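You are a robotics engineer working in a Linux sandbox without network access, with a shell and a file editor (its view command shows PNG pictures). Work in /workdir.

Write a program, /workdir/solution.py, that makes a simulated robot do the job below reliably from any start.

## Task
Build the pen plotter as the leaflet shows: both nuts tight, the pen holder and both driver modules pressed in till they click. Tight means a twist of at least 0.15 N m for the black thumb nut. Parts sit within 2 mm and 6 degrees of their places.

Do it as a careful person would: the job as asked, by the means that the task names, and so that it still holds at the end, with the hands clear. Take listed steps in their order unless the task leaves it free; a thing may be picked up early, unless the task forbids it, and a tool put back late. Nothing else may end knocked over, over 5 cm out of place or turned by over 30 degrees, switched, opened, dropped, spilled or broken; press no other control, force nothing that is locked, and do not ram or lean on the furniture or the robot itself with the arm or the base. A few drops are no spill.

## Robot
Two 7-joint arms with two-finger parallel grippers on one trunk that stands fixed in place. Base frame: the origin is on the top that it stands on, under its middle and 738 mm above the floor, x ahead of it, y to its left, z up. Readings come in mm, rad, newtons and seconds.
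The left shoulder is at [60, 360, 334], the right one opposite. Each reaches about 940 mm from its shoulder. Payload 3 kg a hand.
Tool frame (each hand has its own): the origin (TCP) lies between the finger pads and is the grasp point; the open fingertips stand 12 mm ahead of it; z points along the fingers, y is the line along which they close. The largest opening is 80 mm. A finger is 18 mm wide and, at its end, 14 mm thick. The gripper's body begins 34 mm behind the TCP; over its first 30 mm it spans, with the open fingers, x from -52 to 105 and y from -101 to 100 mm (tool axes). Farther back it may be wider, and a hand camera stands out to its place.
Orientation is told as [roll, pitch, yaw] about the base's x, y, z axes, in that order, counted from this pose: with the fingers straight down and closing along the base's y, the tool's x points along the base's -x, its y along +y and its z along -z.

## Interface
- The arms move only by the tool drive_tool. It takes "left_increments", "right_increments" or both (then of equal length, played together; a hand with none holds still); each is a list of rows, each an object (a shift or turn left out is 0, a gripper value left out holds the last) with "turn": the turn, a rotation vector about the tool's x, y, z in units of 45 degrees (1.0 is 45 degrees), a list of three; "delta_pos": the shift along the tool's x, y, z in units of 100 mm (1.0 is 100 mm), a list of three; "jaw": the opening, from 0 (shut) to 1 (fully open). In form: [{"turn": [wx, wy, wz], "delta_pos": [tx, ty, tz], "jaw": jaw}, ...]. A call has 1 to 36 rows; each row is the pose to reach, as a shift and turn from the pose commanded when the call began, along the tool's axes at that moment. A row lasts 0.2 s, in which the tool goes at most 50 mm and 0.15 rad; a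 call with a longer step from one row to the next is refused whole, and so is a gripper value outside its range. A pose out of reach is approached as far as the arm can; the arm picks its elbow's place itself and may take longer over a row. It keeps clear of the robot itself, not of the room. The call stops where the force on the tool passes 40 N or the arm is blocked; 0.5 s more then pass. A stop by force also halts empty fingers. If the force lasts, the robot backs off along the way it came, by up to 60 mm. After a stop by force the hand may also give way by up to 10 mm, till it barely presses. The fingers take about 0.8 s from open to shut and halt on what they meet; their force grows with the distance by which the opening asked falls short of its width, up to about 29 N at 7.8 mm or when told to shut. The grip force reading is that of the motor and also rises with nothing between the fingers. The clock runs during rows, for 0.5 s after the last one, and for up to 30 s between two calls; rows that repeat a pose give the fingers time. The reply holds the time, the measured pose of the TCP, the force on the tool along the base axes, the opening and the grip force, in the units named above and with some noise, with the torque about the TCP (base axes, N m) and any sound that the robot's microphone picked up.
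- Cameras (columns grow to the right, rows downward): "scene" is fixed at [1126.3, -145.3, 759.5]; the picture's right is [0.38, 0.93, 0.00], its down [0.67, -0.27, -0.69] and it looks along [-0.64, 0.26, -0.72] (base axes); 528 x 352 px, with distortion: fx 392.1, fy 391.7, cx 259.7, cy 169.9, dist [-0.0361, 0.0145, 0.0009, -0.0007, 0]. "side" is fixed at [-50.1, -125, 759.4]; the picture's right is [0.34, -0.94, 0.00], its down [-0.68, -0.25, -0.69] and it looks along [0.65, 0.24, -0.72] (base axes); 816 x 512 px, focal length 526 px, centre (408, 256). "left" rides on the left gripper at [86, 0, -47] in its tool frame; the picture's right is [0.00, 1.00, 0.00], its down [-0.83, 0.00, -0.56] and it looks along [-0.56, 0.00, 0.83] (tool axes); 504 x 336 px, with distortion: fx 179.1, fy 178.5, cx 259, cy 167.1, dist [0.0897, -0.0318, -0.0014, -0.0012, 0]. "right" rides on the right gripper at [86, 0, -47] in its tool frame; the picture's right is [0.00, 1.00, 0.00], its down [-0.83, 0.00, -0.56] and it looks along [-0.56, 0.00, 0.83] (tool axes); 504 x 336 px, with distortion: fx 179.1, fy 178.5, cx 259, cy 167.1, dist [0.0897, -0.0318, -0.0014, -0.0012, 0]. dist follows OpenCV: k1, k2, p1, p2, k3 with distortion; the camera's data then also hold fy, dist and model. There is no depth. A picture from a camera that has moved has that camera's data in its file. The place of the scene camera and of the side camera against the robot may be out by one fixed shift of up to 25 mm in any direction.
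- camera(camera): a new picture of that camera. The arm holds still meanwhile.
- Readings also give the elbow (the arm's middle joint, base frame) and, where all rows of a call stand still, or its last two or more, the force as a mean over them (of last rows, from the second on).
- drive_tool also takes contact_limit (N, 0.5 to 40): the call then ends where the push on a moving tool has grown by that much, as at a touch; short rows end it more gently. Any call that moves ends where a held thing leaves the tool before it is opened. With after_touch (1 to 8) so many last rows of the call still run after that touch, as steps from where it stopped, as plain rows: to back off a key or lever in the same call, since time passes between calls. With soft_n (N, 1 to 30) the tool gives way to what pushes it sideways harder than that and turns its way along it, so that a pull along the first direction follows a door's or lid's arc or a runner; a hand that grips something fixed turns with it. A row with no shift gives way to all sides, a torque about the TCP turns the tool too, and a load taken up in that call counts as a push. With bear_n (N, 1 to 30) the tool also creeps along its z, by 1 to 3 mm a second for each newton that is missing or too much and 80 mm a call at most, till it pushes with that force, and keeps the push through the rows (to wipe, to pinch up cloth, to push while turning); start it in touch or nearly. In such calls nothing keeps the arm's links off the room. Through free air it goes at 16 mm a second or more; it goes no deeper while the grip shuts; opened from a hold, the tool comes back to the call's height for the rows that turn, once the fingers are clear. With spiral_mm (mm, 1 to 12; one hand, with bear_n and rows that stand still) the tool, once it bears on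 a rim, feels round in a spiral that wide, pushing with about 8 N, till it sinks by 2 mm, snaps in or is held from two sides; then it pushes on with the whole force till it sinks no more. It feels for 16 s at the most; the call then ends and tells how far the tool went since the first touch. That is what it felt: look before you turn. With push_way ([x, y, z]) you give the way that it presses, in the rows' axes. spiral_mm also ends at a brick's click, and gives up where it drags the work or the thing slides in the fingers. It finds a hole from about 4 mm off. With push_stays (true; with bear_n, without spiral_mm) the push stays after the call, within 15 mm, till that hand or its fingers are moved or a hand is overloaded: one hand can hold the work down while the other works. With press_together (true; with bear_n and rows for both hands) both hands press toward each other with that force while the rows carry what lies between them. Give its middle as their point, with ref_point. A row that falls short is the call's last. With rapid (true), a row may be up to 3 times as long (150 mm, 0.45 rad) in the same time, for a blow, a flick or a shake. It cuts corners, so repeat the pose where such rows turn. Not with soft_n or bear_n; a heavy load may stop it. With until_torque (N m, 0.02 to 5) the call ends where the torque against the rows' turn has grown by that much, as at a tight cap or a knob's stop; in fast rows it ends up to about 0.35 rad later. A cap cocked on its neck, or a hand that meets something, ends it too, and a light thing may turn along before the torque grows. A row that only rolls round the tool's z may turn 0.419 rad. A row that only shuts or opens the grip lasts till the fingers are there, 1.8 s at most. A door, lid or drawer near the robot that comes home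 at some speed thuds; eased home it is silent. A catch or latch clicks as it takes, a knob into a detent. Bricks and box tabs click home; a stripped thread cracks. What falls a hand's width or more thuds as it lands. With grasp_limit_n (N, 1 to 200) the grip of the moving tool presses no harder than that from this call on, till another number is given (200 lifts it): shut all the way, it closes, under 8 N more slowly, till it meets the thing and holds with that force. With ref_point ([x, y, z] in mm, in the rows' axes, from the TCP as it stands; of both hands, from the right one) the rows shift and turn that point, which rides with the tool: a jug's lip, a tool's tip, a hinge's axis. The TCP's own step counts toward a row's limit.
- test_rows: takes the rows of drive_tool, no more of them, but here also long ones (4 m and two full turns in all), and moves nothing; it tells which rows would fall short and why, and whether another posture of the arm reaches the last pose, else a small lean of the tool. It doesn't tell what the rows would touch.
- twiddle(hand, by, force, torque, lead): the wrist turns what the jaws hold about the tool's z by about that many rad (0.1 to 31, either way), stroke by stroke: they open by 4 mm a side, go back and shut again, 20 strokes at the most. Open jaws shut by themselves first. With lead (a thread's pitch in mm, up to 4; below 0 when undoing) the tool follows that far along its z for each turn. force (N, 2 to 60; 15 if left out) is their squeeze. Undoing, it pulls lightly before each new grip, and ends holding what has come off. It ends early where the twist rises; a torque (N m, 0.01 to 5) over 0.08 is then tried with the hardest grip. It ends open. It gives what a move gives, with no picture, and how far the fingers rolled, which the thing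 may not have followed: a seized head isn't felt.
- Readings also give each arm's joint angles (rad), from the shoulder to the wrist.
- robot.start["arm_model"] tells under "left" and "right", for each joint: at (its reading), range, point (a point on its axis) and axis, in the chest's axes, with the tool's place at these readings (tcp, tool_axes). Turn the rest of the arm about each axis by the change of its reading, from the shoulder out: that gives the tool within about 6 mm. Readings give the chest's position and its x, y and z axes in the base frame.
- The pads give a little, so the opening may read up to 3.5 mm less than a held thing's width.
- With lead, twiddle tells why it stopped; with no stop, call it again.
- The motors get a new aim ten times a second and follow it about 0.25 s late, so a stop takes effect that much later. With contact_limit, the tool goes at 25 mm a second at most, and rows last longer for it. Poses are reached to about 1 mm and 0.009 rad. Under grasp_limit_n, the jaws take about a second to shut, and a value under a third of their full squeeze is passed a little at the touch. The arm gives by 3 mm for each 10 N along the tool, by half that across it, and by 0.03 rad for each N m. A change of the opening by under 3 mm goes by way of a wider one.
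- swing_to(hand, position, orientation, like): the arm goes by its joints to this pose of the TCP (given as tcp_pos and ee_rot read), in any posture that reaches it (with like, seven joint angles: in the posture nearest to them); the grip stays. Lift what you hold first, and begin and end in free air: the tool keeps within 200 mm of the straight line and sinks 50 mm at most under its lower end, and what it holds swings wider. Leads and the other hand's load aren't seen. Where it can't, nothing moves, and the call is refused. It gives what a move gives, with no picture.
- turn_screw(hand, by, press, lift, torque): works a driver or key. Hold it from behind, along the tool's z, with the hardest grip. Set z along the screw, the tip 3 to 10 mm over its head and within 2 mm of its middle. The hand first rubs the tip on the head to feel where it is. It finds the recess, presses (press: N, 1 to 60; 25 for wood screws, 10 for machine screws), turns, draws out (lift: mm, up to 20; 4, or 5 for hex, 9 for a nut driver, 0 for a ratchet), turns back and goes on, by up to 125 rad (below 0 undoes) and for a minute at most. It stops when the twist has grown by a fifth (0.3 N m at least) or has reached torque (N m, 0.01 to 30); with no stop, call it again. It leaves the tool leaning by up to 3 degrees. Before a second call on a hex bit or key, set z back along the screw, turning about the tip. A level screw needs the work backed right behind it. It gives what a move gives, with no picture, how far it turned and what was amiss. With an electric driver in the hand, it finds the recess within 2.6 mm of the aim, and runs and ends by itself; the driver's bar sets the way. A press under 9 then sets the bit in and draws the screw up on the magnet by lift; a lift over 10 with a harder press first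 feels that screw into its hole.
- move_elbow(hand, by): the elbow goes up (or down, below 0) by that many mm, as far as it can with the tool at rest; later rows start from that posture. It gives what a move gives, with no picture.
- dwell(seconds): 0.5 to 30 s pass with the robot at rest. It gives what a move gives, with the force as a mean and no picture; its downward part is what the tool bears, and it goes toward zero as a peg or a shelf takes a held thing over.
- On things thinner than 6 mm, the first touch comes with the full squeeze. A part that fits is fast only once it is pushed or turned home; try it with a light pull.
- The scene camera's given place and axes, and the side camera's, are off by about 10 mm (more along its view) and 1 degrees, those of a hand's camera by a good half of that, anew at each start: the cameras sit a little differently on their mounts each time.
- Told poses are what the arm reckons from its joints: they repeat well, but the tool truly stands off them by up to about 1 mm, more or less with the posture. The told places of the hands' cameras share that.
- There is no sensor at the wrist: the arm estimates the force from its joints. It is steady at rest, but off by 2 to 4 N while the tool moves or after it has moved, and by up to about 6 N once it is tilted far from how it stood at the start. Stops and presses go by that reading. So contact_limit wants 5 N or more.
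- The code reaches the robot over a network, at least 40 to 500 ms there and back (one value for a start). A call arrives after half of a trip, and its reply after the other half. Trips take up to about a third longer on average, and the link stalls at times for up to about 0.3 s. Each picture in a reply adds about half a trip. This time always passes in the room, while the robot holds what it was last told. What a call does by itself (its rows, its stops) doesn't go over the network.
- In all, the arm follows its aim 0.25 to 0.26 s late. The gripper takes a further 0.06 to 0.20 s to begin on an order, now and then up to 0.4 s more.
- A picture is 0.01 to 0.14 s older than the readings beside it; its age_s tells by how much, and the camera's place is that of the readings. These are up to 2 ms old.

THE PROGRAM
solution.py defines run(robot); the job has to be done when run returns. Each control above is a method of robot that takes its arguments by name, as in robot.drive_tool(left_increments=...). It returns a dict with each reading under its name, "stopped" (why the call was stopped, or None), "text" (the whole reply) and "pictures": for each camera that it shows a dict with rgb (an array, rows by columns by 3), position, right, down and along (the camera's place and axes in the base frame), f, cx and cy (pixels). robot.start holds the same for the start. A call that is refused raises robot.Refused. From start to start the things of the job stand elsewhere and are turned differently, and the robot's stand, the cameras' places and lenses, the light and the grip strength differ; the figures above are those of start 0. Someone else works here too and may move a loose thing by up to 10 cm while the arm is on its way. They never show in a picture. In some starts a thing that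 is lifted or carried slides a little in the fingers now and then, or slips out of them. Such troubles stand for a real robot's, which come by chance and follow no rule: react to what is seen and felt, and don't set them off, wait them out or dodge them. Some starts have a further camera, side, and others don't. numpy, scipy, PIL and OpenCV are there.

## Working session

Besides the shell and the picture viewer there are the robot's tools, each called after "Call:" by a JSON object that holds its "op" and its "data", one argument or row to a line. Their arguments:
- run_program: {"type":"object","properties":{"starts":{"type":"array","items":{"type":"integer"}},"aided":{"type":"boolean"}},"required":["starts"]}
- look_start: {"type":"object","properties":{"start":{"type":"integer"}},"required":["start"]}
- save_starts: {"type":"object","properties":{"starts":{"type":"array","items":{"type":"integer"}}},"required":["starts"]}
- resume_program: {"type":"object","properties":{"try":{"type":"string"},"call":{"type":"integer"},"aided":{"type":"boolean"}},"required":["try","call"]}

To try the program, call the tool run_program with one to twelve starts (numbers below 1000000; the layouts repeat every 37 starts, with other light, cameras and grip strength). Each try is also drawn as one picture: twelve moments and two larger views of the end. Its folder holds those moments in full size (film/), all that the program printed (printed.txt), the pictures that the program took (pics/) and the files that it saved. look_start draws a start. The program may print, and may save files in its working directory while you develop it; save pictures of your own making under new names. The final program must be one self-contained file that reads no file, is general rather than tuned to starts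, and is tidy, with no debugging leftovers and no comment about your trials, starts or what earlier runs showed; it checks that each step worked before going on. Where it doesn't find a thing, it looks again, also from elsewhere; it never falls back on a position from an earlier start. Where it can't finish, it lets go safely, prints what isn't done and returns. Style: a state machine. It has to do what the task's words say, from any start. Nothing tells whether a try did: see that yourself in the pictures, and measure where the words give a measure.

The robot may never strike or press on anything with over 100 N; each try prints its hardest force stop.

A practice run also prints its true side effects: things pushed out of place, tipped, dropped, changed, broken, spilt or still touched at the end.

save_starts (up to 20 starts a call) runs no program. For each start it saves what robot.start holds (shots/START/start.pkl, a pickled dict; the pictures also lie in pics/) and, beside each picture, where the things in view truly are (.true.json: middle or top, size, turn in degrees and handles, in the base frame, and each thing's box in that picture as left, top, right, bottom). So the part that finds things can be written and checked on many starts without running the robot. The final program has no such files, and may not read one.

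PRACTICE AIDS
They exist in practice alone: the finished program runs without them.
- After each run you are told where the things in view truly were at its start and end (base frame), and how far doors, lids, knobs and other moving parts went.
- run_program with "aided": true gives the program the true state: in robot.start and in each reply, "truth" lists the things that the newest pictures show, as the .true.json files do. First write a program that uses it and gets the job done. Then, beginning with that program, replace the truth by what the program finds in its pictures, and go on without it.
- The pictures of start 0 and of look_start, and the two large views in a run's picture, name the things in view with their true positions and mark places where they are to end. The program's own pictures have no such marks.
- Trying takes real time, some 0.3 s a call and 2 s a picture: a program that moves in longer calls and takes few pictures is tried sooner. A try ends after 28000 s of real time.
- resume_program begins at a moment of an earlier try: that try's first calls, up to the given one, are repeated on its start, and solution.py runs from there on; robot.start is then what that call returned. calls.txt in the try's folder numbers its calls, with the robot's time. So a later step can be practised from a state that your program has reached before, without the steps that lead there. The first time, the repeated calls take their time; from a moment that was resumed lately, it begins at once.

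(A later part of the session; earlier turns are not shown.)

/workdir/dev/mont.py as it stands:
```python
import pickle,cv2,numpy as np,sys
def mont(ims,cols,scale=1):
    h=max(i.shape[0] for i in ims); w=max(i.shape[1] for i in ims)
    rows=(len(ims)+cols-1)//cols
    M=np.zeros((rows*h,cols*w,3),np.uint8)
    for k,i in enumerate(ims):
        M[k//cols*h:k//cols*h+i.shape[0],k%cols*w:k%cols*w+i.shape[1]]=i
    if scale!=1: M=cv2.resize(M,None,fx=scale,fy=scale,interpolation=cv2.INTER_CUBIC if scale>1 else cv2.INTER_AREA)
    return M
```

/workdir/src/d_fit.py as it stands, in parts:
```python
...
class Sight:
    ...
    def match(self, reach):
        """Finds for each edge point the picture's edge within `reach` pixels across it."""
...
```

```bash
cd /workdir && du -sh runs/010_start1 && df -h . | tail -1 && wc -l runs/010_start1/log.txt && grep -v cand runs/010_start1/log.txt | sed -n '18,135p' | cut -c1-330
```

```text
2.7G	runs/010_start1
/dev/vda        252G  4.4G   77G   6% /
48521 runs/010_start1/log.txt
  #16 t=30 left=15 [526.6 160.8 212. ] [ 0.  14.9 85.1] F [1.9 1.  0.6] gap 79.9
  #17 camera left
calibrated 0.9082857475818669
adjusted 0.9220008478168715
== choose None
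plan 5.841420823316694 Pinch(across='y', width=40, floor=12, height=17, shifts=(0,), cost=3, centre=(-6, -18)) [ -6. -18.  24.] -0.0 0.0 0 0
== approach sled
  #18 t=64 left=16 [342.1 171.5 124.2] [-0.2  0.1 11.8] F [1.9 0.5 1.4] gap 79.9
  #19 camera left
  measure sled 0.98 1.00 [-0.03  0.03  0.37 -0.   -0.   -0.1 ]
  #20 t=66 left=5 [341.7 171.4  48.9] [-0.2  0.2 11.8] F [ 1.3  1.9 -0.1] gap 79.9
  #21 camera left
  measure sled 0.93 0.91 [-0.04  0.23  0.46 -0.   -0.   -0.01]
  #22 t=67 left=2 [341.8 171.6  49. ] [-0.2  0.2 11.8] F [1.3 2.2 0.7] gap 50.2
== grasp sled
  #23 t=69 left=6 contact_limit=6.0 [341.6 171.4  27.1] [ 0.1 -0.3 11.9] F [1.2 1.8 0.6] gap 50.2
  #24 t=71 left=1 [341.4 171.6  27. ] [ 0.1 -0.3 11.9] F [1.  1.1 0.1] gap 39.6
  #25 camera left
  load 0.91 0.85 [ 0.46  0.16  0.21 -0.17 -0.06 -0.05] [0.12 0.13 0.1  0.11 0.19 0.13]
  #26 t=73 left=5 [341.7 171.7  49. ] [ 0.1 -0.3 11.8] F [1.9 1.4 0.2] gap 39.6
     TRUE bed sled [344.0, 191.0, 38.0] 12.0 0 [24.0, 52.0]
  #27 camera left
     TRUE bed sled [345.0, 191.0, 38.0] 12.0 0 [24.0, 52.0]
  load 0.83 0.85 [ 0.08  0.1  -0.08  0.11 -0.19  0.1 ] [0.15 0.13 0.11 0.12 0.21 0.15]
== carry sled
  #28 t=77 left=16 [514.2 151.3  61.7] [ 0.   0.  -9.8] F [ 1.1  1.8 -1.8] gap 39.6
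     TRUE bed sled [523.0, 168.0, 50.0] -10.0 0 [37.0, 64.0]
== align sled
  #29 camera left
  load 0.73 0.85 [ 0.1  -0.07  0.06 -0.09  0.06  0.02] [0.15 0.13 0.1  0.11 0.2  0.15]
  plotter 0.84 [-0.56  0.27  0.66 -0.07 -0.19  0.04]
  #30 t=79 left=3 [514.  151.   52.6] [ 0.   0.  -9.8] F [0.  1.2 0.4] gap 39.6
     TRUE bed sled [523.0, 168.0, 41.0] -10.0 0 [28.0, 55.0]
  #31 camera left
  load 0.71 0.85 [-0.01 -0.   -0.01  0.01  0.05 -0.01] [0.15 0.13 0.1  0.11 0.2  0.15]
  plotter 0.88 [0.29 0.08 0.19 0.   0.   0.04]
  #32 t=81 left=2 [513.9 151.3  51.5] [-0.3 -0.3 -9.8] F [-0.1  1.3 -1.2] gap 39.6
     TRUE bed sled [523.0, 168.0, 40.0] -10.0 0 [26.0, 54.0]
== insert sled
  #33 t=82 left=10 contact_limit=6.0 [513.  151.6  49.2] [ -0.3  -0.3 -10. ] F [ 1.   2.7 -1.2] gap 39.6 stopped in row 5 (left hand): the force on the tool changed by as much as was asked; the commanded pose now lies on the row's line, as far along as the tool got
     TRUE bed sled [523.0, 168.0, 38.0] -10.0 0 [24.0, 52.0]
  inserted True [-0.6   0.23  7.31]
  #34 camera left
  #35 t=100 left=8 bear_n=10 spiral_mm=3 push_way=[0.0, 0.0, 1.0] [511.9 151.3  41.1] [ 0.  -0.8 -8.2] F [ 0.8  2.6 -0.1] gap 39.6 the left tool went since the first touch: [-1.4, -0.4, -1.9] stopped in row 8 (left hand): it sank and bears again, or is held from two sides; the commanded pose is now the measured one
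     TRUE plotter base [520.0, 168.0, 51.0] -10.0 0 [2.0, 100.0]
     TRUE bed sled [520.0, 168.0, 32.0] -9.0 0 [18.0, 46.0]
  spiral [-1.7  -0.07 -0.79]
  #36 camera left
== release sled
  #37 t=102 left=1 [511.9 151.3  41.1] [ 0.  -0.8 -8.2] F [ 1.9  2.2 -1.5] gap 49.8
  #38 t=103 left=4 [511.7 151.4  70.7] [ 0.  -0.8 -8.2] F [0.  1.7 0.3] gap 49.8
  #39 camera left
  plotter 0.87 [-2.14 -0.04  0.04 -0.09  0.03  0.01]
  seated 0.90 0.98 [-0.26 -0.12  1.25  0.04 -0.02  0.43]
== choose sled
plan 10.474940404446091 Pinch(across='y', width=18, floor=12.7, height=15, shifts=(0,), cost=6, centre=(0, 0)) [ 1.97  0.   26.17] -0.0 9.999999999999975 0 0
== approach sled motor
  #40 t=108 left=11 [379.  -11.3 125.8] [ 0.1 10.3 17.1] F [0.6 1.  0.6] gap 79.9
  #41 camera left
  measure motor 0.95 1.00 [ 0.03  0.18 -0.04  0.    0.    0.26]
  #42 t=110 left=6 [378.4 -10.7  42.9] [ 0.1  9.9 17.4] F [0.2 0.6 0.9] gap 79.9
  #43 camera left
  measure motor 0.82 1.00 [ 0.5   0.22  0.19 -0.    0.    0.12]
  #44 t=112 left=2 [378.4 -10.6  43. ] [ 0.1  9.9 17.4] F [0.2 0.5 0.7] gap 28.1
== grasp sled motor
  #45 t=114 left=4 contact_limit=6.0 [379.  -11.1  28.7] [ 0.1  9.9 17.4] F [1.7 1.3 0.8] gap 28.1
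  #46 t=114 left=1 [379.  -11.1  28.8] [ 0.1  9.9 17.4] F [1.3 1.2 1.3] gap 17.2
     TRUE sled motor [384.0, -36.0, 11.0] 17.0 0 [2.0, 20.0]
  #47 camera left
  load 0.83 0.91 [-0.58  0.09 -0.07 -0.42  0.95  0.75] [0.45 0.19 0.28 0.7  1.03 0.93]
  #48 t=117 left=5 [379.2 -10.5  50.6] [ 0.1  9.9 17.4] F [ 0.3 -0.5 -0.2] gap 17.2
     TRUE sled motor [384.0, -35.0, 33.0] 17.0 0 [24.0, 42.0]
  #49 camera left
  load 0.85 0.91 [-0.07  0.02 -0.04  0.03  0.55  0.02] [0.44 0.21 0.28 0.7  0.96 0.91]
== carry sled motor
  #50 t=122 left=20 [542.5 213.1  71.6] [-0.3  8.3 -8.8] F [ 0.6  1.2 -0.8] gap 17.2
     TRUE sled motor [537.0, 189.0, 54.0] -9.0 2 [45.0, 64.0]
== align sled motor
  #51 camera left
     TRUE sled motor [537.0, 188.0, 54.0] -9.0 2 [45.0, 63.0]
  load 0.43 0.91 [-0.07 -0.01 -0.02 -0.01  0.22  0.09] [0.45 0.26 0.29 0.72 1.01 0.93]
  plotter 0.89 [-0.24 -0.39  0.12  0.05  0.01  0.23]
  #52 t=124 left=3 [543.  213.   62.6] [-0.3  8.3 -8.8] F [ 0.8  2.6 -0.6] gap 17.2
     TRUE sled motor [537.0, 188.0, 45.0] -9.0 2 [36.0, 55.0]
  #53 camera left
  load 0.43 0.91 [ 0.05  0.02 -0.07  0.07  0.35  0.  ] [0.44 0.24 0.28 0.71 1.01 0.93]
  plotter 0.91 [-0.41  0.19 -0.05 -0.   -0.02  0.04]
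  #54 t=125 left=2 [542.6 213.4  60.9] [-0.3  7.6 -8.8] F [ 0.6  1.9 -0.6] gap 17.2
     TRUE sled motor [537.0, 189.0, 43.0] -9.0 2 [34.0, 53.0]
== insert sled motor
  #55 t=128 left=9 contact_limit=6.0 [543.2 213.1  52.9] [-0.3  7.7 -8.8] F [0.2 1.2 0.9] gap 17.2 stopped in row 9 (left hand): the force on the tool changed by as much as was asked; the commanded pose now lies on the row's line, as far along as the tool got
     TRUE sled motor [538.0, 188.0, 35.0] -9.0 2 [26.0, 45.0]
  inserted True [ 0.33  0.37 -0.02]
  #56 camera left
== release sled motor
  #57 t=130 left=1 [543.2 213.2  52.9] [-0.3  7.7 -8.3] F [ 0.  -0.2  1.1] gap 28.1
     TRUE sled motor [538.0, 188.0, 35.0] -9.0 0 [26.0, 44.0]
  #58 t=131 left=5 [542.7 212.8  82.3] [-0.3  7.7 -8.3] F [ 0.7  1.3 -0.1] gap 28.1
  #59 camera left
  plotter 0.89 [ 0.48 -0.08  0.04  0.05  0.01 -0.09]
  seated 0.70 0.99 [0.3  0.38 0.45 0.01 0.01 0.32]
== choose sled motor
plan 0.36060359776911144 Pinch(across='y', width=58, floor=1.5, height=5, shifts=(0, -8, 8), cost=0, centre=(0, 0)) [ 0.   0.  13.5] -0.0 0.0 0 0
== approach paper bed
  #60 t=135 left=12 [341.7  51.5 123.5] [0.  0.  5.5] F [0.3 0.8 0.6] gap 79.9
  #61 camera left
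  measure bed 1.00 1.00 [ 0.    0.36  0.62 -0.   -0.    0.09]
  #62 t=137 left=6 [341.6  52.5  31.4] [0.  0.  5.5] F [-0.1  0.8 -0.1] gap 79.9
  #63 camera left
  measure bed 0.37 1.00 [-0.04  0.3   0.16 -0.   -0.   -0.13]
  #64 t=140 left=5 [342.4  52.5 123.4] [0.  0.  5.5] F [ 0.6  1.5 -0.9] gap 79.9
== approach paper bed
  #65 t=141 left=4 [342.4  52.3 123.9] [0.  0.  5.5] F [0.4 1.3 0.1] gap 79.9
  #66 camera left
  measure bed 1.00 1.00 [-0.16  0.2   0.27 -0.   -0.   -0.13]
  #67 t=143 left=6 [341.8  52.5  31.6] [0.  0.  5.5] F [-0.3  0.9  0.3] gap 79.9
  #68 camera left
  measure bed 0.39 1.00 [-0.12  0.3   0.22 -0.   -0.    0.05]
```

```bash
cd /workdir/runs/010_start1 && python3 - <<'E'
import os,re
for d in ('pics','ck'):
    for f in os.listdir(d):
        if int(re.match(r'\d+',f).group())>70: os.remove(d+'/'+f)
os.remove('tape.pkl')
E
head -140 log.txt > l && mv l log.txt; head -75 calls.txt > l && mv l calls.txt; du -sh .; ls . ; cd /workdir/dev; python3 -c "
import cv2
from mont import mont
D='../runs/010_start1/'
ims=[cv2.imread(D+f)[150:900,330:1130] for f in ('fit031.jpg','fit047.jpg','fit053.jpg')]+[cv2.resize(cv2.imread(D+'pics/064_left.png')[::-1,::-1],None,fx=3,fy=3)[150:900,330:1130]]
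cv2.imwrite('../v/a.png',mont(ims,2))"
```

```text
14M	.
calls.txt
ck
film
film.png
fit025.jpg
fit027.jpg
fit029.jpg
fit031.jpg
fit039.jpg
fit047.jpg
fit049.jpg
fit051.jpg
fit053.jpg
fit059.jpg
log.txt
pics
printed.txt
solution.py[ WARN:0@0.054] global loadsave.cpp:275 findDecoder imread_('../runs/010_start1/pics/064_left.png'): can't open/read file: check file path/integrity
Traceback (most recent call last):
  File "<string>", line 5, in <module>
    ims=[cv2.imread(D+f)[150:900,330:1130] for f in ('fit031.jpg','fit047.jpg','fit053.jpg')]+[cv2.resize(cv2.imread(D+'pics/064_left.png')[::-1,::-1],None,fx=3,fy=3)[150:900,330:1130]]
                                                                                                          ~~~~~~~~~~~~~~~~~~~~~~~~~~~~~~~~~^^^^^^^^^^^
TypeError: 'NoneType' object is not subscriptable
```

View /workdir/v/a.png

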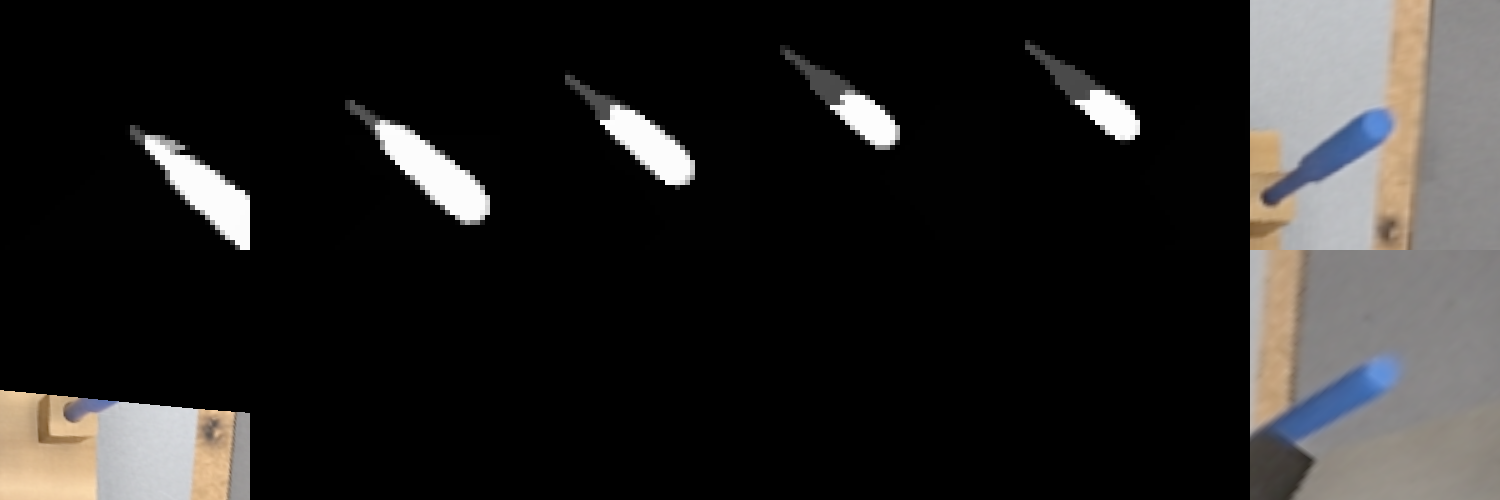

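```bash
cd /workdir/dev; ls ../runs/010_start1/pics | grep png | tr '\n' ' '; python3 -c "
import cv2,glob
from mont import mont
D='../runs/010_start1/'
f=[x for x in sorted(glob.glob(D+'pics/*left.png')) if int(x[-12:-9])>=63][0]; print(f)
ims=[cv2.imread(D+f)[150:900,330:1130] for f in ('fit031.jpg','fit047.jpg','fit053.jpg')]+[cv2.resize(cv2.imread(f)[::-1,::-1],None,fx=3,fy=3)[150:900,330:1130]]
cv2.imwrite('../v/a.png',mont(ims,2))"
```

```text
000_left.png 000_right.png 000_scene.png 000_side.png 005_left.png 008_left.png 010_left.png 012_left.png 015_left.png 019_left.png 021_left.png 024_left.png 026_left.png 031_left.png 033_left.png 036_left.png 038_left.png 041_left.png 045_left.png 048_left.png 051_left.png 053_left.png 058_left.png 060_left.png 063_left.png 065_left.png 068_left.png ../runs/010_start1/pics/063_left.png
```

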